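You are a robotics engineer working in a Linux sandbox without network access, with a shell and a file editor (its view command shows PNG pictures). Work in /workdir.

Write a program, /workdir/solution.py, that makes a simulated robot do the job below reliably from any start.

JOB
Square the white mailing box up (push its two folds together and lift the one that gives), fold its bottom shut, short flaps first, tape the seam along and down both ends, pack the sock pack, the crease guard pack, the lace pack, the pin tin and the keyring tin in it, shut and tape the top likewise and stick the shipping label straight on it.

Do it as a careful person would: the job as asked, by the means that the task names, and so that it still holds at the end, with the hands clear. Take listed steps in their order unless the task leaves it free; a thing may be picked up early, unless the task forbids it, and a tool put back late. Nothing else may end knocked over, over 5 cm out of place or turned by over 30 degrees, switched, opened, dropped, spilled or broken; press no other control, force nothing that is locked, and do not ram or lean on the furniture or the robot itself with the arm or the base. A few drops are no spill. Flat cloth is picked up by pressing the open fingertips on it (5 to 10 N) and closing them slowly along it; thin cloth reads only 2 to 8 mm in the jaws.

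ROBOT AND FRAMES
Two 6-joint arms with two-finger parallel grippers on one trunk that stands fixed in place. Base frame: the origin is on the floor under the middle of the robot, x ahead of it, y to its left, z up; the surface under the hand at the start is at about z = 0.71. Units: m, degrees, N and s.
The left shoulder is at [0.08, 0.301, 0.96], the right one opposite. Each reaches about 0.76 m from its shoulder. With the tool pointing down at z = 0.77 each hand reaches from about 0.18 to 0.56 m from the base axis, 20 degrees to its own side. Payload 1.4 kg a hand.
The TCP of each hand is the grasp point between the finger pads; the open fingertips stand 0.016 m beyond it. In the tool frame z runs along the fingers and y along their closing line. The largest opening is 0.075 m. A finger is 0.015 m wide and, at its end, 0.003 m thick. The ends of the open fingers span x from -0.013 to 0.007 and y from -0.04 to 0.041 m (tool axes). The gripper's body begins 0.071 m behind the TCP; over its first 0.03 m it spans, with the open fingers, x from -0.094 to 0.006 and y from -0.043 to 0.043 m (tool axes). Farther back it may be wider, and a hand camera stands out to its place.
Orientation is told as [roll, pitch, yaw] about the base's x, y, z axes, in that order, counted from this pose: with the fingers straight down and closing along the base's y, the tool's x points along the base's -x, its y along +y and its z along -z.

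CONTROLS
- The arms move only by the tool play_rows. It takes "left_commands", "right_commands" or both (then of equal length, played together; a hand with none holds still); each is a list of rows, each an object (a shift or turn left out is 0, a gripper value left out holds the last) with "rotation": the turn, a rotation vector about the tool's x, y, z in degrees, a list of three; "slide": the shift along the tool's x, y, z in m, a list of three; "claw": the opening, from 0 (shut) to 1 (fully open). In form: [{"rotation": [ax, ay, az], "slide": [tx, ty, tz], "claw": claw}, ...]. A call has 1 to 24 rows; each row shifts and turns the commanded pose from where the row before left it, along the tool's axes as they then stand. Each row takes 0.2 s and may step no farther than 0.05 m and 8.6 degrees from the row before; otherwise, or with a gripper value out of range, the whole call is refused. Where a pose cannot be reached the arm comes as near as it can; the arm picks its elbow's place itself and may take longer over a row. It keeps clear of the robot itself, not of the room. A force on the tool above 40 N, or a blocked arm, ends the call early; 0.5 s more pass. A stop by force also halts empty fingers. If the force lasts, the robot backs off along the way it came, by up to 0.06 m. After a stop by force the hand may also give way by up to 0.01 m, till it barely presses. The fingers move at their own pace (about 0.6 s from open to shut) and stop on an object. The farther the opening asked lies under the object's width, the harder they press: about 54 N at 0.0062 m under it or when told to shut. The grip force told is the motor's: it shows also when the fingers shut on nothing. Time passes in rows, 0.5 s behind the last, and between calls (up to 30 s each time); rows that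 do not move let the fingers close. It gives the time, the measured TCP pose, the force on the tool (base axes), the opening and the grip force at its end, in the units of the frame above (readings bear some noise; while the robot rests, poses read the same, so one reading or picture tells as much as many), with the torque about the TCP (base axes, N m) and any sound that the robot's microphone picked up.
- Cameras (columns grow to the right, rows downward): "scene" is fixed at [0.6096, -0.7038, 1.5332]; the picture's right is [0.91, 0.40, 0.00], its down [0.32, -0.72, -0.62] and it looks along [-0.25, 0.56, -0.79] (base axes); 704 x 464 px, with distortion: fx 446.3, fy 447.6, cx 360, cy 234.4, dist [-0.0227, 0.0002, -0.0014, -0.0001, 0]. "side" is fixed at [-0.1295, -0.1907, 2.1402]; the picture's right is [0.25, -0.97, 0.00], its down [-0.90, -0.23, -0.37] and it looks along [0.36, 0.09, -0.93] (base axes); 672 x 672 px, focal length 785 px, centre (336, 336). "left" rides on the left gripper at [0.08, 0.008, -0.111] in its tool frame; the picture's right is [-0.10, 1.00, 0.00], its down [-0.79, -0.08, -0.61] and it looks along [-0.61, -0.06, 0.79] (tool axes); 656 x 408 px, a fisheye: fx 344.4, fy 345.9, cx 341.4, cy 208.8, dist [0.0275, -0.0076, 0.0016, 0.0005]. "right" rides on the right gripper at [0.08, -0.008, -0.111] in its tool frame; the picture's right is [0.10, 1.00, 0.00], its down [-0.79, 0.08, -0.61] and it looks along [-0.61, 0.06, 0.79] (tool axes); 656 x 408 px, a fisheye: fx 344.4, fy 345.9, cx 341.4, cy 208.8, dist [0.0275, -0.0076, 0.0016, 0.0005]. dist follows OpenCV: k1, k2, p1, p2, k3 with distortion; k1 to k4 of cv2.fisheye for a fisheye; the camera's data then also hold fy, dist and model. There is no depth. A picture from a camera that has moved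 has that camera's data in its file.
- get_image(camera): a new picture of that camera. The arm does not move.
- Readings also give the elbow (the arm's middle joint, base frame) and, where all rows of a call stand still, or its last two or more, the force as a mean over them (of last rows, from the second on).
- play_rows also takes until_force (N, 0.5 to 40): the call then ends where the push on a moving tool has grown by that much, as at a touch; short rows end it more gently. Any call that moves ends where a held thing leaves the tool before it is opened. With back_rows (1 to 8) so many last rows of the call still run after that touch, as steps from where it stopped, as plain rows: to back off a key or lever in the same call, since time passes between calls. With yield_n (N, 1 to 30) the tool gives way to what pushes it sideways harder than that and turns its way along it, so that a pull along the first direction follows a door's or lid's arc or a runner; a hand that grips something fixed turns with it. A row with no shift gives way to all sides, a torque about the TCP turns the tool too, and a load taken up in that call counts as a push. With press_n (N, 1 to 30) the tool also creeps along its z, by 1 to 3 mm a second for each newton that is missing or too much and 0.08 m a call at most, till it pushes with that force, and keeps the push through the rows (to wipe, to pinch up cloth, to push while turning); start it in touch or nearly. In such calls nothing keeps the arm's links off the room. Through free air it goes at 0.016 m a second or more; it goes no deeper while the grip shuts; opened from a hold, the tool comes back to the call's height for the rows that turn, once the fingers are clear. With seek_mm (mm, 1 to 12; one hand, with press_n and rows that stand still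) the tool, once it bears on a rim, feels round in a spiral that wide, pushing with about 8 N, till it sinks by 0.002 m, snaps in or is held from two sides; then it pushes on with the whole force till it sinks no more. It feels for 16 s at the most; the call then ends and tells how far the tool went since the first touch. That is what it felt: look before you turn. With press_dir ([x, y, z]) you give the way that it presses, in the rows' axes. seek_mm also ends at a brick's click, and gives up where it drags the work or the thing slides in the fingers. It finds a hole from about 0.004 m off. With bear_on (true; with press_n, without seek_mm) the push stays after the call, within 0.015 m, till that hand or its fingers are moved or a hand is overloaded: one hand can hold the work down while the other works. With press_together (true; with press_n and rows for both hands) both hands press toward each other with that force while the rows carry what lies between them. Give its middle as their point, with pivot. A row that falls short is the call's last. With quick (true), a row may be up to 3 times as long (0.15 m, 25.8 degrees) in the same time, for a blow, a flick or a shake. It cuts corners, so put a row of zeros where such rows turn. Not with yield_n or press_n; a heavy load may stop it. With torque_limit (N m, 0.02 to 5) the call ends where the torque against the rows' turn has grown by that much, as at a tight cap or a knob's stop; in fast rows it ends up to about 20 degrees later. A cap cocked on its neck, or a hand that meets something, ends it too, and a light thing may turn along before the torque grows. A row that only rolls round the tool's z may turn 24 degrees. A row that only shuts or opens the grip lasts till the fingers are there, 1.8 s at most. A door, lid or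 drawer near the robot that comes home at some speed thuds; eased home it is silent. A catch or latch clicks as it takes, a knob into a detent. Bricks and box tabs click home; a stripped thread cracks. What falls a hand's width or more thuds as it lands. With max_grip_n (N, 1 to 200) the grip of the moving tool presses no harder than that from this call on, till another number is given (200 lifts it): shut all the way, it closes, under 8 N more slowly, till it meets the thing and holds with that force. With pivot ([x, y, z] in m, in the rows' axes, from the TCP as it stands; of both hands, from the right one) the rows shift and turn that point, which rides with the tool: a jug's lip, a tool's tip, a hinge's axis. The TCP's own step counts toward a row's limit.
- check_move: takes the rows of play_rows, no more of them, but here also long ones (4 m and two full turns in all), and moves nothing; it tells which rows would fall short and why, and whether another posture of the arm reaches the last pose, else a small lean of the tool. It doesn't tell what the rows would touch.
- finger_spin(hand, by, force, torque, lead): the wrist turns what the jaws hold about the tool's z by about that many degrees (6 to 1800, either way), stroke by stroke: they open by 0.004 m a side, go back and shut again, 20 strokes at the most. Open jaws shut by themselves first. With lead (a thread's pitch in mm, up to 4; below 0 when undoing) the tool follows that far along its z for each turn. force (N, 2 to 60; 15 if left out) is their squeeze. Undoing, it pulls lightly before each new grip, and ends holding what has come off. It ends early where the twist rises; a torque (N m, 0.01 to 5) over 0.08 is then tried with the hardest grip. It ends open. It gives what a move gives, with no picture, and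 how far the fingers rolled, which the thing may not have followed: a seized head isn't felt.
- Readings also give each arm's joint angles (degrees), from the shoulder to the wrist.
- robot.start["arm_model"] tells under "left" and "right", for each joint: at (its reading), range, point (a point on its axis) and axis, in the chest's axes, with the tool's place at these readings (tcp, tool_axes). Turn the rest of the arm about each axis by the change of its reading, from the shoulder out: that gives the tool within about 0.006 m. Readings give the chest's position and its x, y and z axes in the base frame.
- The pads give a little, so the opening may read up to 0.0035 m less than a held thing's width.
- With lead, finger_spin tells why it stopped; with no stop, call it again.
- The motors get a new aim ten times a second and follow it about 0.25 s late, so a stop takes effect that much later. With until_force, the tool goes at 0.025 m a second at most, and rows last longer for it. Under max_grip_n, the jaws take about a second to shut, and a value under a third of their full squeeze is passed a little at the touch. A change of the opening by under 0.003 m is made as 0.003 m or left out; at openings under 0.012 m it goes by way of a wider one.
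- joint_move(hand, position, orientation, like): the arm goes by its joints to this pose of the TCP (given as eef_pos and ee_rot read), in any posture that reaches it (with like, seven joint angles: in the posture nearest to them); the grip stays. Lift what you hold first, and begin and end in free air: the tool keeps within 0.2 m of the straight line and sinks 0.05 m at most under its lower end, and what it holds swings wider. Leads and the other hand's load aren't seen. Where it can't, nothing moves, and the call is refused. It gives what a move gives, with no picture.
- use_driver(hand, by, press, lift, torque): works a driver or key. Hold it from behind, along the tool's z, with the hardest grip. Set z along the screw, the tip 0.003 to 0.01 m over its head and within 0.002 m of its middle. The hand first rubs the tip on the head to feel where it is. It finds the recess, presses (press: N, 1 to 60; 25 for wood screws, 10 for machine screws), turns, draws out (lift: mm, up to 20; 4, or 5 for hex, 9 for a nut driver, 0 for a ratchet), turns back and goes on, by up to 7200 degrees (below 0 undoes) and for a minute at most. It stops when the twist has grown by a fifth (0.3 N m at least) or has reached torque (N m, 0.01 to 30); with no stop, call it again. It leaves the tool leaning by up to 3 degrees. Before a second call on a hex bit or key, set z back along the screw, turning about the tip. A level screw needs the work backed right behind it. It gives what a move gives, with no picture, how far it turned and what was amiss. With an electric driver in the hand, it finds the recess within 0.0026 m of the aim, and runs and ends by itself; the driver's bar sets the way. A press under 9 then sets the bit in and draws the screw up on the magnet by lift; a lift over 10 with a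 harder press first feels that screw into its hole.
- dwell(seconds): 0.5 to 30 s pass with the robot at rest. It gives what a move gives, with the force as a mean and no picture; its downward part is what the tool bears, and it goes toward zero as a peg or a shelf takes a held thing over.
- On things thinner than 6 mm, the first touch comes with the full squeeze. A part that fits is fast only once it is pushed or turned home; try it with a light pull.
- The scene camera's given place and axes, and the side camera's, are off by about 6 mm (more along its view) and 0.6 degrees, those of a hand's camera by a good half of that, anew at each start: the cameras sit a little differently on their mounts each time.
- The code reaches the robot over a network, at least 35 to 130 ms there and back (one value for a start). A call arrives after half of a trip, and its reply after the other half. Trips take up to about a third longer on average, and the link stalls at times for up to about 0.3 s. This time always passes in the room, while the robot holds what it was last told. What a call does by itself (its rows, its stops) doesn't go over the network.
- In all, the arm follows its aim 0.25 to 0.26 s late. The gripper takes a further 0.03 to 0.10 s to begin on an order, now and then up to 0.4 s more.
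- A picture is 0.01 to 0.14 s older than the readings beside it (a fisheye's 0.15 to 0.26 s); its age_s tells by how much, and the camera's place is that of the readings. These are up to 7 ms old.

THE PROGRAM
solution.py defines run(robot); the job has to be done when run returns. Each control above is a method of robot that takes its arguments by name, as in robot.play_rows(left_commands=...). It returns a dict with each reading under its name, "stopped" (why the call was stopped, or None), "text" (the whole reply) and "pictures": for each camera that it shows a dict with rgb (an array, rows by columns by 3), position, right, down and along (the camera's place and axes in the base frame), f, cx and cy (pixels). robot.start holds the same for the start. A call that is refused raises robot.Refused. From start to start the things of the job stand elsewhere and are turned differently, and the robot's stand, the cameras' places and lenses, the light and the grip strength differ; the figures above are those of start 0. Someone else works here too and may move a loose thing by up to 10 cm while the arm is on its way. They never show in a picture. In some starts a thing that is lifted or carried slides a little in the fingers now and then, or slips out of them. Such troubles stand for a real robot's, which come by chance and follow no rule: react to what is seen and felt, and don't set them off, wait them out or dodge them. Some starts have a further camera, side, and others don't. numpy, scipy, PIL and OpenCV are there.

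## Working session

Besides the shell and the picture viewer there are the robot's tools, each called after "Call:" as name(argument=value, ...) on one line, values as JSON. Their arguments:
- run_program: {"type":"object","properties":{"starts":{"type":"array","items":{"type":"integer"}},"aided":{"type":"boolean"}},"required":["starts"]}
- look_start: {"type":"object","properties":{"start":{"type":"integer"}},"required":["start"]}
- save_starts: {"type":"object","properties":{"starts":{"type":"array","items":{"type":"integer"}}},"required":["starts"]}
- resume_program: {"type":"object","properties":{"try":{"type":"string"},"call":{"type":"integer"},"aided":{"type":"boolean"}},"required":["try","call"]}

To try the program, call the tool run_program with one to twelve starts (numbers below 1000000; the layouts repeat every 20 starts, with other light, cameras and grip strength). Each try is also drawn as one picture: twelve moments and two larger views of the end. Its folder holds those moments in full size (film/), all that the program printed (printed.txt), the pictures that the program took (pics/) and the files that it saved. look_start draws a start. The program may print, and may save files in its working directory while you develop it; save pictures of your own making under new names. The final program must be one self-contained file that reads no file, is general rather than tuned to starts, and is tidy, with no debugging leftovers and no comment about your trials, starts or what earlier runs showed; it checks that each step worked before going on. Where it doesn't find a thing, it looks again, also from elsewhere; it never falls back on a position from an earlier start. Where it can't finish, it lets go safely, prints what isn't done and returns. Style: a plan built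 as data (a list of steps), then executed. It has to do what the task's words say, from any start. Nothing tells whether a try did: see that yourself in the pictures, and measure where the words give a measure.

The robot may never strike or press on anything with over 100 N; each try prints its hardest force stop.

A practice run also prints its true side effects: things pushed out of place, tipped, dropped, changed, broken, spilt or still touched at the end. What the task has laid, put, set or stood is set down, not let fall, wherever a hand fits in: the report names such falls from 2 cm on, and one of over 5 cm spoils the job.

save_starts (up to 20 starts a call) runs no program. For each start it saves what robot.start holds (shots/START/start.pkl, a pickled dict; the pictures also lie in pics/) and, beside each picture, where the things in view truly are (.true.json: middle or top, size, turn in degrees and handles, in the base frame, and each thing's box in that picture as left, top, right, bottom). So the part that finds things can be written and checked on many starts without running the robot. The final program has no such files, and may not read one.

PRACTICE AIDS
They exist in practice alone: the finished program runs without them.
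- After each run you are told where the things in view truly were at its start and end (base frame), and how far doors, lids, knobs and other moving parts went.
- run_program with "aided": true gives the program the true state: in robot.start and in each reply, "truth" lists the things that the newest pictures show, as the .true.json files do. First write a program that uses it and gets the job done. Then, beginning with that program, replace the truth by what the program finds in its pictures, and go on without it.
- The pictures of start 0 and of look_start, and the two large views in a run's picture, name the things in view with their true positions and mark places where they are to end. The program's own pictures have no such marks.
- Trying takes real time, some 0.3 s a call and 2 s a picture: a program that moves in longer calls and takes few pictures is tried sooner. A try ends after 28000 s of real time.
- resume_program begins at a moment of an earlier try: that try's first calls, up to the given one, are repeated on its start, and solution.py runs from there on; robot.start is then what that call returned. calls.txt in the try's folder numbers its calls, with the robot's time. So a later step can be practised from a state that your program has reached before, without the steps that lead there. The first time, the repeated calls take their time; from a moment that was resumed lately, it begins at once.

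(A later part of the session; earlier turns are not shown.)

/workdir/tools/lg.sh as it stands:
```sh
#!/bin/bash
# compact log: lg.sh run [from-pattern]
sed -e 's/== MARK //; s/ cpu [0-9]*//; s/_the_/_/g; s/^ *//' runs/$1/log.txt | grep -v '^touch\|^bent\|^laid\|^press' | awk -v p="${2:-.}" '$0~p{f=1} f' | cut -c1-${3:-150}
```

```bash
cd /workdir && cat src/53_find* src/54_shapes*
```

```text
# ---------------------------------------------------------------- finding things


def reach(x=0.0, y=0.0, z=0.0, turn_x=0.0, turn_y=0.0, turn_z=0.0, corner=0.0):
    return vec(x, y, z, turn_x, turn_y, turn_z, corner)


def refine(sights, thing, blocks, within, frame=None):
    thing = fit(sights, thing, blocks, MEDIUM, np.minimum(within, reach(0.02, 0.02, 0.015, 6, 6, 8, 10)), frame)
    return fit(sights, thing, blocks, FINE, np.minimum(within, reach(0.006, 0.006, 0.006, 2, 2, 2, 3)), frame, 100)


class Finding(NamedTuple):
    """A thing as some pictures show it, its score, the weight of all that is in view of it, and the doubt (0 to 1) that its place raises."""
    thing: Thing
    score: float
    weight: float
    doubt: float = 1.0

    @property
    def sure(self):
        return self.weight > 20 and self.score > np.interp(self.doubt, (0.5, 1), self.thing.least_quality) * self.weight


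def judge(sights, thing, blocks, doubt=1.0):
    return Finding(thing, *Match(sights, thing, blocks, FINE).verdict(), doubt)


def locate(sights, guesses, blocks, distance):
    """The best of some guesses, each fitted where it is and within a distance. The first guess and small shifts are favoured."""
    found, merits = [], []
    for rank, guess in enumerate(guesses):
        within = reach(distance, distance, turn_z=guess.turning, corner=12 * isinstance(guess, Box))
        rough = fit(sights, guess, blocks, COARSE, within, count=int(100 + 2500 * distance))
        starts = [rough, rough.at(rough.pose @ Pose(R=rz(90)))] if isinstance(guess, Item) and not guess.round else [rough]
        nearer = [fit(sights, start, blocks, COARSE, np.minimum(within, reach(0.04, 0.04, turn_z=20, corner=10)), count=80) for start in starts]
        for thing in (refine(sights, start, blocks, within) for start in (guess, *nearer)):
            doubt = min(np.linalg.norm(thing.pose.p - guesses[0].pose.p) / 0.03, 1)
            found.append(judge(sights, thing, blocks, doubt))
            merits.append((found[-1].score - 6 * doubt) * (1 - 0.1 * doubt - 0.1 * (rank > 0) - 0.02 * rank) * thing.likelihood(blocks))
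    note('locate', *(round(one) for one in merits), verbose=1) #DEV
    return found[np.argmax(merits)]


def take_stock(sights):
    """All things, each searched for on its side of the table or round its board; after a poor match, quarter by quarter."""
    things = {}

    def seek(name, shape, pose, distance):
        found = locate(sights, [shape.at(pose)], [], distance)
        if found.score < 0.24 * found.weight:
            note('quarters', name, *found[1:3], verbose=1) #DEV
            quarters = [shape.at(pose.shifted(offset)) for offset in patch(2 * distance, 2 * distance, 2)]
            found = max(found, locate(sights, quarters, [], distance / 2), key=lambda finding: finding.score)
        note('stock', name, *found[1:3], verbose=1) #DEV
        if not found.sure:
            raise Failed(f'the {name} is not to be seen')
        things[name] = found.thing
        return vec(*found.thing.pose.p[:2], TABLE + BOARD)

    seek('box', Box(Pose(), FLAT), lying(0.38, -0.05, 90), 0.22)
    seek('leaflet', LEAFLET_SHAPE, Pose((0.56, 0, TABLE)), 0.22)
    middle = seek(BOARDS[0], board(0.25, 0.3), Pose((0.4, 0.33, TABLE + BOARD / 2)), 0.2)
    for name, goods in GOODS.items():
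        seek(name, Item(goods), Pose(middle + goods.size[2] / 2 * Z), 0.12)
    middle = seek(BOARDS[1], board(0.29, 0.35), Pose((0.42, -0.45, TABLE + BOARD / 2)), 0.2)
    seek(GUN, GUN_SHAPE, Pose(middle + 0.029 * Z), 0.17)
    seek(FEEDER, FEEDER_SHAPE, Pose(middle + 0.075 * Z), 0.17)
    edge = np.median([things[name].points()[:, 0].min() for name in ('box', *BOARDS)]) - 0.03
    return {**things, 'table': TABLE_SHAPE.at(Pose((edge, 0, TABLE)))}


def survey_table(bench):
    sights = [Sight(view) for view in survey(bench.body)]
    bench.things = take_stock(sights)
    survey_note(bench, sights) #DEV
    bench.homes = {name: thing.pose for name, thing in bench.things.items()}


def shares(sights, points, normals, blocks, picture):
    """For each group of points on a face, the highest mean that any sight's `picture` has there; -1 if none has them well in view."""
    best = np.full(len(points), -1.0)
    for sight in sights:
        pixels = sight.view.project(points)
        seen = (sample(sight.view.free, pixels) > 0.9) & sight.shows(points.reshape(-1, 3), blocks).reshape(points.shape[:2])
        mean = np.sum(sample(picture(sight), pixels) * seen, axis=1) / np.maximum(seen.sum(axis=1), 1)
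        facing = dot(unit(sight.view.pose.p - points[:, 0]), normals)
        best = np.maximum(best, np.where((seen.mean(axis=1) > 0.6) & (facing > 0.25), mean, -1))
    return best


def tape_along(sights, box, blocks):
    """How much tape shows at the places of SEAM, which runs on down both ends."""
    spots = triple(np.clip(SEAM, -END, END)[:, None], np.linspace(-0.01, 0.01, 5), DECK - np.maximum(np.abs(SEAM[:, None]) - END, 0))
    normals = np.where(np.abs(SEAM[:, None]) < END, Z, times(np.sign(SEAM), box.pose.axis(0)))
    return shares(sights, box.pose(spots * 1.02), normals, blocks + box.blocks(), lambda sight: sight.tint('orange'))


def fit_flaps(sights, box, blocks):
    """The box with the angles of its upper flaps. A hidden flap stays as it is thought to be."""
    for side in LONG_SIDES + SHORT_SIDES:
        thought = best = box.flaps[side, 1]
        for shrink, angles in (MEDIUM, lambda: np.r_[thought, -24:103:6]), (FINE, lambda: best + np.arange(-4, 5, 2)):
            best = max(angles(), key=lambda angle: Match(sights, box.folded([side], angle), blocks, shrink).verdict()[0] - 0.12 * abs(angle - thought))
        box = box.folded([side], float(best))
    return box


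def read_box(sights, found, blocks):
    """The box with its flaps, which are shut if tape lies on the seam, and then its place once more."""
    box = found.thing
    if box.pose.R[2, 2] > 0.7:
        shut = box.folded(SHORT_SIDES + LONG_SIDES, 90.0)
        taped = box.flaps[FAR, 1] > 40 and np.sum(tape_along(sights, shut, blocks)[np.abs(SEAM) < END] > 0.7) > 8
        box = shut if taped else fit_flaps(sights, box, blocks)
    return judge(sights, refine(sights, box, blocks, reach(0.008, 0.008, 0.004 * (len(sights) > 1), turn_z=3, corner=4)), blocks, found.doubt)


def look_into_box(bench, shift=0):
    return look_over(bench, bench.box.pose(patch(LENGTH, WIDTH) - 0.03 * Z), {'left': (160 - shift, 90 - abs(shift) / 2)})


def look_toward(bench, name, shift):
    """Pictures of a thing's supposed place, from the usual directions or from some degrees beside them."""
    thing = bench.things[name]
    if name == 'box':
        azimuth, elevations = (112, (32, 38)) if thing.is_shut() else (125, (40, 58))
        directions = {hand: (SIDE[hand] * (azimuth + shift), above + shift / 2) for hand, above in zip(HANDS, elevations) if not bench.loads[hand]}
        return look_over(bench, thing.points(), directions)
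    if name in GOODS and is_packed(name, bench):
        return look_into_box(bench, shift)
    hand = 'left' if thing.pose.p[1] > (-0.12 if name in GOODS else 0.12) else 'right'
    return look_over(bench, thing.points(), {hand: (SIDE[hand] * (165 - shift), 66)})


def overview(bench):
    """Pictures of the whole table, as far as the hands can take them."""
    sights, table = [], bench.things['table'].pose
    for hand, y in ('right', -0.45), ('right', -0.1), ('left', 0.35), ('left', 0.05):
        with suppress(Failed):
            bench.retire([OTHER[hand]])
            sights += look_over(bench, table(patch(0.36, 0.36) + (0.16, y, 0)), {hand: (160 * SIDE[hand], 75)})
    with suppress(Failed):
        sights += look_into_box(bench)
    return sights + glance(bench, ['scene'])


def find(bench, name, tipped=False):
    """Look at a thing where it is thought to be; failing that, search the table and look from another side. Gives the last pictures."""
    for shift in 0, 20, -20:
        thought, blocks, found = bench.things[name], bench.obstacles(name), None
        guesses = thought.tippings() if tipped else thought.guesses()
        with suppress(Failed):
            sights = look_toward(bench, name, shift)
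            found = locate(sights, guesses, blocks, 0.11)
            found = read_box(sights, found, blocks) if name == 'box' else found
            found_note(bench, name, sights, found) #DEV
        if found and found.sure:
            bench.things[name] = found.thing
            if thought.pose.gap(found.thing.pose)[0] < 0.06 or shift < 0:
                return sights
        elif shift >= 0:
            seeds = [guess.at(Pose((0.38, y, guess.pose.p[2]), guess.pose.R)) for guess in guesses for y in (0, 0.38, -0.38)]
            sights = overview(bench)
            found = locate(sights, seeds, blocks, 0.24)
            found_note(bench, name, sights, found, 'wide') #DEV
            bench.things[name] = found.thing if found.sure else thought
    raise Failed(f'the {name} is not to be found')


def confirm(bench, name):
    """With the hands at the ready, make sure that a thing is still in its place."""
    bench.body.stay(HANDS, rest=1)
    sights, thought, blocks = glance(bench), bench.things[name], bench.obstacles(name)
    found = locate(sights, [thought], blocks, 0.11)
    shift = np.linalg.norm(found.thing.pose.p - thought.pose.p)
    twist = abs(wrap(heading(found.thing.pose.axis(0)) - heading(thought.pose.axis(0)), 180))
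    confirm_note(bench, name, sights, found) #DEV
    if found.sure and max(shift / 0.01, twist / 5) > 1 + bench.attempt / 3:
        bench.things[name] = found.thing
        raise Failed(f'the {name} has been moved')
    if not found.sure and found.weight > 60 and bench.attempt == 0:
        raise Failed(f'the {name} is not where it was')


def look_at_grip(bench):
    """See with both cameras how the gun has slid and turned between the pads."""
    hand = bench.holder(GUN)
    bench.keep_hold(hand)
    body, load, other = bench.body, bench.loads[hand], OTHER[hand]
    gun = GUN_SHAPE.at(body.pose(hand) @ load.grip.inverse())
    sights = look_over(bench, gun.points(), {other: (105 * SIDE[other], 30)}, GUN) + glance(bench, [hand], GUN)
    gun, blocks, within = gun.at(body.pose(hand) @ load.grip.inverse()), bench.obstacles(), reach(0.025, z=0.025, turn_y=30)
    found = judge(sights, refine(sights, fit(sights, gun, blocks, COARSE, within, body.pose(hand)), blocks, within, body.pose(hand)), blocks)
    grip_note(bench, hand, sights, gun, found) #DEV
    if found.sure:
        bench.load(hand, load._replace(grip=found.thing.pose.inverse() @ body.pose(hand)))


def look_at_box(bench, tipped=False):
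    """Find the box and the bare stretches of its upper seam. A hidden place stays as it is thought to be."""
    sights = find(bench, 'box', tipped)
    box = bench.box
    if box.pose.R[2, 2] > 0.7 and box.is_shut():
        tape = tape_along(sights, box, bench.obstacles('box'))
        note('tape', ''.join('?' if t < 0 else str(int(t * 9.9)) for t in tape[::-1])) #DEV
        bench.box = box.with_bare(np.where(tape < 0, box.bare, np.convolve((0 <= tape) & (tape < 0.4), np.ones(3), 'same') == 3))


def look_at_gun(bench):
    if not bench.holder(GUN):
        find(bench, GUN)


def look_at_item(name, bench):
    if bench.holder(name):
        put_item_back(bench)
    find(bench, name)


def look_at_feeder(bench):
    """The label is not in the hand if the feeder still shows it."""
    spots = bench.things[FEEDER].pose(patch(0.06, 0.05) + 0.015 * X)
    pale = shares(glance(bench), spots[None], Z, [], lambda sight: sight.tint('pale'))[0]
    note('feeder', pale) #DEV
    if pale > 0.5:
        bench.load('right', None)


def look_at_label(bench):
    """The label is on the box if its print shows there."""
    if not bench.holder('label'):
        sights = find(bench, 'box')
        spots = (bench.box.pose @ LABEL_PLACE)(patch(LABEL_LENGTH, 0.04, 40) - 0.008 * Y + 0.002 * Z)
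        ink = shares(sights, spots[None], Z, [], lambda sight: np.float32(cv2.morphologyEx(sight.rgb[..., 0], cv2.MORPH_BLACKHAT, np.ones((7, 7))) > 0.15))[0]
        note('print', ink) #DEV
        bench.labelled = ink > 0.03


def board(length, width):
    return Thing([Block(Pose(), (length, width, BOARD))], [outline(length, width) + BOARD / 2 * Z], brown=patch(length, width, 8) + BOARD / 2 * Z)


SHEET = Pose(R=ry(-58)) @ Pose(0.15 * X)
LEAFLET_SHAPE = Thing([Block(SHEET @ Pose(-0.05 * Z), (0.3, 0.42, 0.1))], [SHEET(outline(0.3, 0.42))], 10, pale=SHEET(patch(0.3, 0.42, 8)))
TABLE_SHAPE = Thing([block_between((0, -1, -0.1), (1, 1, 0))])
```

```bash
cd /workdir && cat src/54_shapes* src/52_sight* src/51_fit*
```

```text
def board(length, width):
    return Thing([Block(Pose(), (length, width, BOARD))], [outline(length, width) + BOARD / 2 * Z], brown=patch(length, width, 8) + BOARD / 2 * Z)


SHEET = Pose(R=ry(-58)) @ Pose(0.15 * X)
LEAFLET_SHAPE = Thing([Block(SHEET @ Pose(-0.05 * Z), (0.3, 0.42, 0.1))], [SHEET(outline(0.3, 0.42))], 10, pale=SHEET(patch(0.3, 0.42, 8)))
TABLE_SHAPE = Thing([block_between((0, -1, -0.1), (1, 1, 0))])


# ---------------------------------------------------------------- looking at things

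def viewpoint(bench, hand, points, azimuth, elevation, others):
    """A free pose from which the hand's camera sees most of the points, from about this direction."""
    arm, lens, blocks = bench.body.arms[hand], bench.body.lenses[hand], bench.obstacles()
    centre = (points.min(axis=0) + points.max(axis=0)) / 2
    distance = 0.14 + 1.2 * np.linalg.norm(points - centre, axis=1).max()

    def cameras(rows):
        around, above, farther, roll, across, down = np.moveaxis(rows, -1, 0)
        back = rz(azimuth + around) @ ry(-elevation - above)
        return Pose(centre + times(distance + farther, back[..., 0]), back @ ry(-90) @ rz(roll) @ ry(across) @ rx(down))

    def score(rows):
        camera = cameras(rows[:, None])
        q = arm.roughly(camera[:, 0] @ arm.mount.inverse())
        balls = bench.balls(hand, q, 0.075)
        room = np.min([joint_margin(q) / 8, balls.clear_of(blocks) / 0.045, balls.apart_from(others) / 0.06], axis=0)
        seen = sample(lens.free, lens.pixels(camera.inverse()(points))).mean(axis=1)
        return 2 * np.minimum(room, 1) + seen - np.abs(rows[:, :3]) @ vec(0.004, 0.006, 1.5) - np.abs(q - arm.goal).max(axis=1) / 1000

    high = vec(50, 25, 0.08, 180, 35, 25)
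    best, quality = search(score, -high, high, count=200)
    note('viewpoint', hand, best.round(2), quality, verbose=1) #DEV
    if quality < 1:
        raise Failed(f'the {hand} hand finds no place to look from')
    return cameras(best) @ arm.mount.inverse()


def look_over(bench, points, directions, held=None):
    """Bring hands to where they see the points from their directions (azimuth, elevation), and take pictures."""
    points, targets = points[::1 + len(points) // 60], {}
    standing = {hand: bench.balls(hand) for hand in HANDS}
    for hand, direction in directions.items():
        other = OTHER[hand]
        others = bench.idle(other) if other in directions and other not in targets else standing[other]
        targets[hand] = viewpoint(bench, hand, points, *direction, others)
        standing[hand] = bench.balls(hand, bench.body.arms[hand].roughly(targets[hand]))
    bench.travel(targets, claw=0.075, rest=3)
    return glance(bench, directions, held)


def glance(bench, cameras=HANDS, held=None):
    """Pictures in which the arms and their loads hide things, but for the held thing that is looked at."""
    arms = [arm_balls(arm, arm.goal, arm.width) if bench.holder(held) == hand else bench.balls(hand) for hand, arm in bench.body.arms.items()]
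    return [Sight(bench.body.look(name), arms) for name in cameras]


# ---------------------------------------------------------------- fitting shapes to pictures

CARD_WHITE = vec(1.13, 1, 0.81)
# Hue, how far from it a colour may be, and its least saturation.
HUES = {'red': (4, 16, 0.3), 'orange': (30, 12, 0.42), 'yellow': (46, 12, 0.48), 'green': (135, 55, 0.15), 'blue': (224, 25, 0.25), 'brown': (28, 40, 0.12)}
EDGE_BINS = 12
COARSE, MEDIUM, FINE = 6, 3, 1


class Sight:
    """A picture, as maps of how well each pixel agrees with an edge or a colour: above zero for, below zero against."""

    def __init__(self, view, arms=()):
        self.view, self.arms, self.maps = view, arms, {}
        self.white = np.float32(CARD_WHITE * np.percentile((view.rgb / CARD_WHITE).max(axis=2), 97))

    @property
    def rgb(self):
        return self.view.rgb / self.white

    def edge_maps(self, shrink):
        soft = cv2.GaussianBlur(np.sqrt(self.rgb), (0, 0), 0.5 * shrink + 0.3)[::shrink, ::shrink]
        dx, dy = (1000 * cv2.Sobel(soft, cv2.CV_32F, *order) for order in ((1, 0), (0, 1)))
        found = cv2.Canny(dx.astype(np.int16), dy.astype(np.int16), 90, 170, L2gradient=True) > 0
        direction = angle_of(np.sum(dy * dy - dx * dx, axis=2), np.sum(-2 * dx * dy, axis=2)) / 2
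        maps = []
        for angle in np.arange(EDGE_BINS) * 180 / EDGE_BINS:
            others = ~(found & (np.abs(wrap(direction - angle, 180)) < 16))
            near = np.exp(-np.minimum(cv2.distanceTransform(others.astype(np.uint8), cv2.DIST_L2, 3) / 2, 4) ** 2)
            maps.append(near - 0.2 - 0.6 * cv2.blur(near, (25, 25)))
        return np.array(maps)

    def tint(self, colour):
        hue, saturation, value = cv2.split(cv2.cvtColor(cv2.GaussianBlur(self.rgb, (0, 0), 0.8), cv2.COLOR_RGB2HSV))
        if colour == 'pale':
            return np.minimum((0.3 - saturation) / 0.1, (value - 0.26) / 0.08).clip(0, 1)
        middle, spread, least = HUES[colour]
        return np.min([(spread - np.abs(wrap(hue - middle))) / 4, (saturation - least) / 0.08, (value - 0.1) / 0.05], axis=0).clip(0, 1)

    def read(self, colour, shrink, pixels, layer=0):
        """The map of a colour, or without a colour the edge map of each layer's direction, at these pixels."""
        if (colour, shrink) not in self.maps:
            maps = cv2.GaussianBlur(self.tint(colour), (0, 0), shrink)[None, ::shrink, ::shrink] - 0.5 if colour else self.edge_maps(shrink)
            self.maps[colour, shrink] = np.pad(np.int8(np.round(127 * maps * self.view.free[::shrink, ::shrink])), ((0, 0), (1, 1), (1, 1)))
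        maps = self.maps[colour, shrink]
        columns, rows = ((pixels[..., k] / shrink + 1.5).clip(0, maps.shape[2 - k] - 1).astype(int) for k in (0, 1))
        return maps[layer, rows, columns] / np.float32(127)

    def shows(self, points, blocks):
        eye = self.view.pose.p
        return ~np.any([hidden(blocks, eye, points)] + [arm.hide(eye, points) for arm in self.arms], axis=0)


class Match:
    """What some pictures ought to show of a thing among other blocks. The box is shaded too unevenly for its colour to be more than a rough guide."""

    def __init__(self, sights, thing, blocks, shrink):
        self.shrink, self.parts = shrink, []
        edges, blocks = thing.edges(), blocks + thing.blocks()
        paint = [] if isinstance(thing, Box) and shrink < COARSE else thing.paint()
        for sight in sights:
            lines = edges[sight.shows(edges.mean(axis=1), blocks)]
            step = 1 + len(lines) * shrink // 500
            self.parts.append((sight, None, lines[::step].reshape(-1, 3), step))
            self.parts += [(sight, colour, spots[sight.shows(spots, blocks)], 2 * sign) for colour, spots, sign in paint]

    def readings(self, moves):
        """For the thing moved in each of some ways: what its edges and spots meet, and their weights."""
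        values, weights = [], []
        for sight, colour, points, weight in self.parts:
            local = sight.view.pose.inverse() @ moves
            pixels = sight.view.pixels((points @ np.swapaxes(local.R, -1, -2) + local.p[:, None]).astype(np.float32))
            if colour:
                values.append(sight.read(colour, self.shrink, pixels))
            else:
                way = pixels[:, 1::2] - pixels[:, ::2]
                layer = np.round(heading(way) * EDGE_BINS / 180).astype(int) % EDGE_BINS
                values.append(sight.read(None, self.shrink, pixels[:, ::2] + way / 2, layer))
                weight = weight * np.minimum(np.hypot(way[..., 0], way[..., 1]) / 8, 1)
            weights.append(weight * (values[-1] != 0))
        return np.hstack(values), np.hstack(weights)

    def scores(self, moves):
        return dot(*self.readings(moves))

    def verdict(self):
        """The score of the thing where it is, and the weight of all that is in view of it. Without its colour it scores nothing."""
        values, weights = self.readings(Pose([0 * Z]))
        coloured = [np.sum(sight.read(colour, self.shrink, sight.view.project(spots)) > 0) for sight, colour, spots, sign in self.parts if colour and sign > 0]
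        return min(np.sum(values * weights), 0 if coloured and sum(coloured) < 3 else np.inf), np.sum(np.abs(weights))


def fit(sights, thing, blocks, shrink, reach, frame=None, count=150):
    """The thing where the pictures show it, within `reach`: shifts along and turns about the frame's axes, and a change of the box's corner."""
    match, frame = Match(sights, thing, blocks, shrink), frame or Pose((*thing.pose.p[:2], TABLE))
    axes, corner = thing.pose.R, getattr(thing, 'corner', 90)

    def moves(rows):
        rigid = frame @ Pose(rows[:, :3], turn(rows[:, 3:6])) @ frame.inverse()
        slant = triple(cos(corner + rows[:, 6]) - cos(corner), sin(corner + rows[:, 6]) - sin(corner), 0) / sin(corner)
        return rigid, rigid @ Pose().turned(axes @ (np.eye(3) + slant[:, :, None] * Y) @ axes.T, frame.p)

    def score(rows):
        return np.concatenate([match.scores(moves(part)[1]) for part in np.array_split(rows, 1 + len(rows) // 200)])

    best = search(score, -reach, np.minimum(reach, (*reach[:6], FLAT + 1 - corner)), count)[0]
    rigid, whole = (move[0] for move in moves(best[None]))
    thing = thing.at(Pose(whole(thing.pose.p), rigid.R @ axes))
    return thing.sheared(corner + best[6]) if best[6] else thing
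```

```bash
cd /workdir && cat src/65_tape* src/90_plan*
```

```text
# ---------------------------------------------------------------- the tape gun

# The gun's axes: the origin is in the middle of the roll, x points from the handle to the head, z is up when it lies.
ROLLER, ROLLER_RADIUS = vec(0.105, -0.0608, 0), 0.012
GUN_CENTRE, GUN_WEIGHT = vec(-0.01, -0.012, 0), 4.3
GUN_BALLS = np.array([(0.03 * cos(a), 0.03 * sin(a), 0, 0.03) for a in range(0, 360, 60)] + [(x, -0.028, 0, 0.016) for x in (-0.175, -0.125, -0.08)]
                     + [(0.1, -0.055, z, 0.018) for z in (-0.012, 0.012)] + [(0.07, -0.045, 0, 0.025)])
HANDLE = block_between((-0.19, -0.039, -0.016), (-0.058, -0.017, 0.016))
GUN_SHAPE = Thing([*disc(0.053, 0.048), HANDLE, block_between((-0.076, -0.045, -0.03), (0.1, -0.015, -0.027)), block_between((0.085, -0.073, -0.027), (0.117, -0.035, 0.025))],
                  [HANDLE.edges(), *(pieces(*ring(radius, z)) for radius in (0.037, 0.053) for z in (-0.024, 0.024))], 180,
                  red=np.vstack([ring(0.024, -0.024)[::2], ring(0.024, 0.024)[::2], *(HANDLE.pose(patch(0.13, 0.014, 4) + z * Z) for z in (-0.016, 0.016))]),
                  orange=np.vstack([ring(0.045, z) for z in (-0.024, 0.024)]))
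# The gun goes from hand to hand through these holds, each of which leaves room for the next.
LEFT_TAPING, LIFTING, BY_THE_ROLL, RIGHT_TAPING = range(4)
TAPING = {'left': LEFT_TAPING, 'right': RIGHT_TAPING}


def gun_hold(bench, hold):
    """The hand and its load. Where the gun lies near the robot, the lifting hand leans farther, so that its camera clears the trunk."""
    cramped = np.interp(bench.homes[GUN].p[0], (0.335, 0.375), (1, 0))
    hand, width, grip = [('left', 0.023, Pose((-0.17, -0.028, 0), rx(180) @ ry(56))),
                         ('right', 0.023, Pose((-0.1, -0.028, 0.005 * cramped - 0.002), tool_axes(0, 12 + 5 * cramped, 0))),
                         ('left', 0.051, Pose(0.036 * rz(75) @ X, axes_from(rz(75) @ -X, rz(75) @ Y))),
                         ('right', 0.023, Pose((-0.15, -0.028, 0), ry(40)))][hold]
    return hand, Load(GUN, grip, width, GUN_BALLS, GUN_WEIGHT, GUN_CENTRE, ROLLER)


def grip_gun(bench, gun, hold):
    body, (hand, load) = bench.body, gun_hold(bench, hold)
    body.settle([hand])
    body.move({hand: gun @ load.grip}, step=0.015)
    body.grip([hand], 0)
    note('gripped', hand, body.arms[hand].width, verbose=1) #DEV
    if not load.fills(body.arms[hand]):
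        raise Failed(f'the {hand} hand has missed the tape gun')
    bench.load(OTHER[hand], None)
    bench.load(hand, load)
    bench.gun_hold = hold


def under_platform(gun):
    """How far forward the gun has to go before its handle is clear of the robot's platform."""
    return max(0.372 - gun.p[0], 0)


def take_gun(bench):
    find(bench, GUN)
    gun = bench.things[GUN].pose
    grip = gun @ gun_hold(bench, LIFTING)[1].grip
    bench.travel({'right': grip @ Pose(-0.06 * Z)}, claw=0.05)
    confirm(bench, GUN)
    grip_gun(bench, gun, LIFTING)
    for share, rise in (0.3, 0.01), (1, 0.018), (1, 0.09):
        bench.body.must(bench.body.move({'right': grip.shifted((share * under_platform(gun), 0, rise))}, step=0.012))


def meeting_place(bench, loads):
    """A pose of the gun, in free air, in which it twists little in the jaws of both hands and does not make them lag far behind their commands."""
    blocks = bench.obstacles()

    def poses(rows):
        return Pose(rows[..., :3], rz(rows[..., 3]) @ ry(rows[..., 4]) @ rx(rows[..., 5]))

    def score(rows):
        gun, margins, effort = poses(rows[:, None]), [], 0
        for hand, load in loads.items():
            arm, tool, centre = bench.body.arms[hand], gun @ load.grip, load.grip.inverse()(GUN_CENTRE)
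            q = arm.roughly(tool @ Pose([0 * Z, -0.06 * Z]))
            droop = joint_torques(hand, q, [(centre, -GUN_WEIGHT * Z)]) / STIFFNESS
            lag = np.linalg.norm(forward(hand, q - droop - DEAD_BAND * np.sign(droop)).p - forward(hand, q).p, axis=-1)
            margins += [joint_margin(q) / 20, arm_balls(arm, q, 0.05).clear_of(blocks) / 0.05, (9 - np.linalg.norm(droop, axis=-1)) / 3, (0.072 - lag) / 0.02]
            effort = effort + np.abs(q[:, 1] - arm.goal).max(axis=1) / 1500 + 3 * np.abs(cross(centre, tool.R[:, 0, 2])[:, 1])
        margins.append(Balls(gun(GUN_BALLS[:, :3])[:, None], GUN_BALLS[:, 3]).clear_of(blocks) / 0.05)
        return np.minimum(np.min(np.broadcast_arrays(*margins), axis=(0, 2)), 1) - effort - (rows[:, 2] - 1) / 2

    best, margin = search(score, (0.3, -0.2, 0.93, -180, -60, -180), (0.55, 0.15, 1.2, 180, 90, 180), count=400)
    note('meet', best, margin, verbose=1) #DEV
    return poses(best)


def pass_gun(bench, hold):
    body, giver, (taker, load) = bench.body, bench.holder(GUN), gun_hold(bench, hold)
    bench.retire([taker])
    bench.travel({giver: meeting_place(bench, {giver: bench.loads[giver], taker: load}) @ bench.loads[giver].grip})
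    body.settle([giver], 0.003)
    look_at_grip(bench)
    gun = body.pose(giver) @ bench.loads[giver].grip.inverse()
    bench.travel({taker: gun @ load.grip @ Pose(-0.06 * Z)}, claw=0.075)
    grip_gun(bench, gun, hold)
    body.stay(HANDS, claw={giver: 0.075, taker: 0}, rest=4)
    body.move({giver: body.goal(giver) @ Pose(-0.06 * Z)}, step=0.015)
    bench.keep_hold(taker)
    bench.retire([giver])


def fetch_gun(hold, bench):
    """Only the right hand reaches the gun where it lies."""
    if not bench.holder(GUN):
        take_gun(bench)
    while bench.gun_hold != hold:
        pass_gun(bench, bench.gun_hold + (1 if hold > bench.gun_hold else -1))


def gun_is_held(hold, bench):
    return bench.holder(GUN) and bench.gun_hold == hold


def return_gun(bench):
    body, home = bench.body, bench.homes[GUN].shifted(min(under_platform(bench.homes[GUN]), 0.025) * X)
    fetch_gun(LIFTING, bench)
    grip = (home @ bench.loads['right'].grip).shifted(0.004 * Z)
    bench.travel({'right': grip.shifted((under_platform(home), 0, 0.09))}, rest=2)
    bench.keep_hold('right')
    body.move({'right': grip.shifted((under_platform(home), 0, 0.012))}, step=0.015)
    body.settle(['right'], 0.003)
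    body.move({'right': grip}, step=0.004)
    bench.load('right', None)
    bench.things[GUN] = bench.things[GUN].at(home)
    body.stay(['right'], rest=2)
    body.grip(['right'], 0.05)
    body.move({'right': grip @ Pose(-0.07 * Z)}, step=0.015)


def gun_is_home(bench):
    return not bench.holder(GUN) and is_near(bench.things[GUN].pose, bench.homes[GUN], 0.038, 12)


# Each hand tapes its own half of a seam, from the top down its end: a push on the other end would spin the light box.
# A leg of a stroke: how far the roller is from the box's middle and above its flaps, by what angle the handle goes ahead,
# and the push outward and upward. The roller rounds the edge in the air, where a push would throw it off.
ON_END, ON_TOP = END + ROLLER_RADIUS, ROLLER_RADIUS
STRIP_STARTS = {'left': 0.025, 'right': -0.055}
HALVES = {'left': SEAM > -STRIP_STARTS['right'], 'right': SEAM <= -STRIP_STARTS['right']}
DOWN_THE_END = [(END, ON_TOP + 0.008, 47, 0, 0), (ON_END + 0.012, 0.004, 52, 0, 0), (ON_END + 0.012, -0.014, 57, 0, 0),
                (ON_END, -0.016, 57, -0.5, 0)] + [(ON_END, -depth, 57, -4.8, 0) for depth in (0.018, 0.034, 0.05)]
CUTTING = [(ON_END, -0.052, lead, -3.5, 0) for lead in (49, 42, 36, 31)]


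def along_the_top(start):
    stops = between(start, END - 0.012, 0.028)
    return ([(start, ON_TOP + 0.01, 43, 0, 0), (start, ON_TOP, 43, 0, -0.5)] + [(along, ON_TOP, 44, 0, -5) for along in stops]
            + [(stops[-1], ON_TOP, 45, 0, -0.5)])


def taping(bench, hand, along, up, lead):
    """The pose of the hand that holds the gun so."""
    axes = np.column_stack([-Z, -SIDE[hand] * X, SIDE[hand] * Y]) @ rz(lead)
    return bench.box.pose @ Pose(triple(SIDE[hand] * along, 0, DECK + up), axes) @ Pose(-ROLLER) @ bench.loads[hand].grip


def roll_along(bench, hand, legs, shift):
    """Run the roller through legs, and yield what is heard on each. The other hand, which bears on the box, pushes back.

    The legs' `shift`, in the box's axes, is adapted to steer along the seam and to follow the face on which the roller bears.
    Under a downward push the arm drifts toward the robot."""
    body, box, arm, other = bench.body, bench.box, bench.body.arms[hand], OTHER[hand]
    hold, bearing = body.goal(other), body.arms[other].push[2] * Z
    for along, up, lead, outward, upward in legs:
        push = vec(SIDE[hand] * outward * (1 + 0.15 * min(bench.attempt, 2)), 0, upward)
        path = straight(body.goal(hand), taping(bench, hand, along, up, lead).shifted(box.pose.R @ (shift + 0.001 * upward * Y)), 0.008, least=4)
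        pushes = stretched([arm.push, box.pose.R @ push], len(path))
        body.must(body.follow({hand: path, other: [hold] * len(path)}, {hand: pushes, other: bearing - pushes * (1, 1, 0)}, rest=1))
        off = box.pose.inverse()(arm.pose(arm.contact)) - (SIDE[hand] * along, 0, DECK + up)
        note('leg', *(np.array([along, up, lead, outward, upward]) * (1000, 1000, 1, 1, 1)).round().astype(int), ((off + (SIDE[hand] * along, 0, up)) * (1000 * SIDE[hand], 1000, 1000)).round().astype(int), (shift * 1000).round().astype(int), body.heard, verbose=1) #DEV
        shift[:] = np.clip(shift - 0.6 * off * Y + 0.7 * (off - shift) * (np.abs(push) > 4), -0.01, 0.01)
        if np.linalg.norm(off) > 0.035:
            raise Failed('the tape gun ran off the box')
        yield body.heard


def hold_corner(bench, hand, gun):
    """The hand bears on its near corner of the box, clear of the gun's way."""
    body, box = bench.body, bench.box
    outward, weight = SIDE[hand] * box.pose.axis(0), -SEAM_FORCE * Z
    spot = partial(touching, box.pose((SIDE[hand] * 0.095, 0.06, DECK)), -Z)
    bearing = spot(bench.posture(hand, spot, [box], leaning(outward, 8, outward), (8, 12, 90), others=gun, push=weight))
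    bench.travel({hand: bearing.shifted(0.04 * Z)}, claw=0)
    confirm(bench, 'box')
    body.settle([hand], 0.003)
    body.move({hand: bearing}, step=0.008)
    body.move({hand: bearing}, {hand: weight}, rest=1)


def tape_half(hand, bench):
    """The left hand's strip comes first and keeps the flaps shut. The right hand's overlaps it. Tipping the blade onto the tape cuts it."""
    body, other, start = bench.body, OTHER[hand], STRIP_STARTS[hand]
    bench.travel({hand: taping(bench, hand, 0.04, 0.07, 51)}, rest=2)
    look_at_grip(bench)
    if hand == 'left':
        press_seam(bench, [other], 0.08, SEAM_FORCE)
        bench.box = bench.box.folded(LONG_SIDES, 90.0)
    else:
        legs = np.transpose(along_the_top(start))[:3]
        hold_corner(bench, other, bench.balls(hand, body.arms[hand].roughly(taping(bench, hand, *legs))))
    bench.travel({hand: taping(bench, hand, start, ON_TOP + 0.025, 43)})
    body.settle([hand])
    roll, laid = partial(roll_along, bench, hand, shift=np.zeros(3)), False
    try:
        sounds = list(roll(along_the_top(start) + DOWN_THE_END))
        laid = 'snap' not in str(sounds[:-2]) and 'rip' in str(sounds[-3:])
    except Failed:
        list(roll(DOWN_THE_END))
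    cut = next((leg for leg, sound in zip(CUTTING, roll(CUTTING)) if 'snap' in sound), None)
    list(roll([(*(cut or CUTTING[-1])[:3], 0, 0), (ON_END + 0.03, -0.04, 40, 0, 0)]))
    body.withdraw({other: 0.04 * Z})
    if not (laid and cut):
        raise Failed('the tape was not cut' if laid else 'the tape has not taken all the way')
    bench.box = bench.box.with_bare(bench.box.bare & ~HALVES[hand])


def is_taped(halves, bench):
    return bench.box.is_shut() and not any(bench.box.bare[HALVES[hand]].any() for hand in halves)


# ---------------------------------------------------------------- the plan

class Step(NamedTuple):
    """An aim, the action that reaches it, the look that follows, the test of what was seen, and what must hold before."""
    aim: str
    act: Callable
    look: Callable
    reached: Callable
    needs: tuple = ()
    tries: int = 4


GUN_HOME = Step('put the tape gun back', return_gun, look_at_gun, gun_is_home)
IN_PLACE = Step('set the box on the work spot', shift_box, look_at_box, box_is_placed, (GUN_HOME,))
FLAT_IN_PLACE = Step('draw the flat box to the work spot', drag_flat_box, look_at_box, flat_box_is_placed)
SQUARE = Step('square the box up', square_box, look_at_box, box_is_square, (FLAT_IN_PLACE,), tries=7)
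LABEL_READY = Step('take the label', take_label, look_at_feeder, lambda bench: bench.holder('label'))


def turning(aim, reached, *needs):
    return Step(aim, roll_box, partial(look_at_box, tipped=True), reached, needs, tries=6)


def taping_half(end, hand):
    gun = Step(f'take the tape gun in the {hand} hand', partial(fetch_gun, TAPING[hand]), look_at_gun, partial(gun_is_held, TAPING[hand]))
    return Step(f'tape the {hand} half of the {end} seam', partial(tape_half, hand), look_at_box, partial(is_taped, [hand]), (IN_PLACE, gun))


def taping_steps(end):
    long_flaps = Step(f'fold the long {end} flaps', fold_long_flaps, look_at_box, partial(flaps_are_past, LONG_SIDES, 42), (IN_PLACE,))
    halves = taping_half(end, 'left'), taping_half(end, 'right')
    return [long_flaps, Step(f'tape the whole {end} seam', Bench.retire, look_at_box, partial(is_taped, HANDS), (*halves, GUN_HOME), tries=3)]


PLAN = [
    Step('find the things on the table', survey_table, lambda bench: None, lambda bench: bench.homes, tries=2),
    SQUARE,
    turning('turn the box bottom up', lambda bench: bench.box.top[2] < -0.9, SQUARE),
    Step('fold the short bottom flaps', partial(fold_short_flaps, OVER_BEND), look_at_box, partial(flaps_are_past, SHORT_SIDES, 84), (IN_PLACE,)),
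    *taping_steps('bottom'),
    turning('tip the box on its side', lambda bench: bench.box.top[2] > -0.5),
    turning('turn the box top up', lambda bench: bench.box.top[2] > 0.9),
    *(Step(f'pack the {name}', partial(pack, name), partial(look_at_item, name), partial(is_packed, name), (IN_PLACE,), tries=5) for name in GOODS),
    Step('fold the short top flaps', partial(fold_short_flaps, 105.0), look_at_box,
         lambda bench: flaps_are_past([LEFT], 84, bench) and flaps_are_past([RIGHT], 50, bench), (IN_PLACE,)),
    Step('tuck the far flap over the short ones', tuck_far_flap, look_at_box, partial(flaps_are_past, [FAR], 20), (IN_PLACE,)),
    *taping_steps('top'),
    Step('stick the label on', stick_label, look_at_label, lambda bench: bench.labelled, (IN_PLACE, LABEL_READY), tries=3),
]


def achieve(bench, step):
    """Act and look until the step's aim is seen to be reached."""
    for attempt in range(step.tries):
        if step.reached(bench):
            return
        for need in step.needs:
            bench.attempt = attempt
            achieve(bench, need)
        bench.attempt = attempt
        begin(bench, step.aim) #DEV
        try:
            step.act(bench)
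        except Failed as trouble:
            print(f'{step.aim}: {trouble}')
            bench.back_off()
        step.look(bench)
    if not step.reached(bench):
        raise Failed(f'could not {step.aim}')


def clear_hands(bench):
    """Set down what the hands still hold, and take them away from the work."""
    for attempt in range(2):
        with suppress(Failed):
            if attempt:
                bench.back_off()
            if bench.holder(GUN):
                return_gun(bench)
            if bench.loads['left']:
                put_item_back(bench)
            bench.retire()
            return


def run(robot):
    bench = Bench(Body(robot))
    for done, step in enumerate(PLAN):
        try:
            achieve(bench, step)
        except (Failed, robot.Refused) as trouble:
            print(f'Stopped: {trouble}. Not done: {"; ".join(rest.aim for rest in PLAN[done:])}.')
            break
    clear_hands(bench)
```

```bash
cd /workdir && cat dev/g5.py; cat tools/sh.sh; tools/sh.sh 089_start184 'left half of the top' | head -120
```

```text
import pickle,numpy as np,glob
R=sum((pickle.load(open(f,'rb')) for f in glob.glob('/tmp/g4_*.pkl')),[]); R=[r for r in R if r['was']<100]
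for h in range(4):
    s=[r for r in R if r['hold']==h]; print('hold',h,len(s),'was',np.percentile([r['was'] for r in s],[50,90,100]).round())
    for k in [k for k in s[0] if k[-1] in '12']: print('   %-6s'%k,'err',np.percentile([r[k][0] for r in s],[50,90,100]).round(),'q',np.percentile([r[k][1] for r in s],[0,10,50]).round(2),'|y|>.6: ',np.percentile([r[k][0] for r in s if abs(r['d'][1])>.6] or [0],[50,90,100]).round(),sum(abs(r['d'][1])>.6 for r in s))
#!/bin/bash
# short log
/workdir/tools/lg.sh $1 "${2:-.}" 220 | sed -e 's/ cor 9[0-9] top \[[^]]*\]//; s/ cor 8[0-9] top \[[^]]*\]//; s/ 0,0,0,0 q/ q/; s/ 90,90,90,90 q/ q/; s/ fl -\?0,-\?0,-\?0,-\?0//; s/ time [0-9.]*//; s/play_rows {.heard.: //; s/} None//; s/ call / c/' | grep -v "^grip\|^!! .* 'snap'$\|^find #[0-9]* tape gun.*err -\?[0-5] -\?[0-5] -\?[0-5] -\?[01]\.[0-9]$"
tape the left half of the top seam: the tape has not taken all the way
find #64 box 0.365 0.006 0.762 yaw 94.4 90,90,90,90 q 0.23 w 216 err -3 3 0 2.0 cor -3 fl -1,0,0,0
tape ??????00000000006999999999950000000000000000000000000000000000
tape_left_half_of_top_seam#1 c858
tape the left half of the top seam: the tape gun ran off the box
find #67 box 0.371 0.005 0.762 yaw 92.6 90,90,90,90 q 0.32 w 191 err -1 -2 0 -0.0 cor -1 fl -1,0,0,0
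tape ??????00000000089999999999600000000000000000000000000000000000
tape_left_half_of_top_seam#2 c902
tape the left half of the top seam: the tape gun ran off the box
find #70 box 0.375 0.016 0.762 yaw 94.2 90,90,90,90 q 0.34 w 200 err -1 1 0 0.6 cor -1
tape ??????99999999999999999999950000000000000000000000000000000000
put_tape_gun_back#0 c955
set_box_on_work_spot#0 c990
find #74 box 0.364 0.002 0.764 yaw 91.0 90,90,90,90 q 0.33 w 371 err -1 1 1 0.8 cor -1
tape 00000000002999999999999999980000000000000000000000000000000000
take_tape_gun_in_left_hand#0 c1013
tape_left_half_of_top_seam#3 c1049
tape the left half of the top seam: the tape gun ran off the box
find #80 box 0.369 0.011 0.764 yaw 91.8 90,90,90,90 q 0.32 w 201 err -2 0 1 0.9 cor -1
tape ??????99999999999999999999970000000000000000000000000000000000
stopped c1099
```

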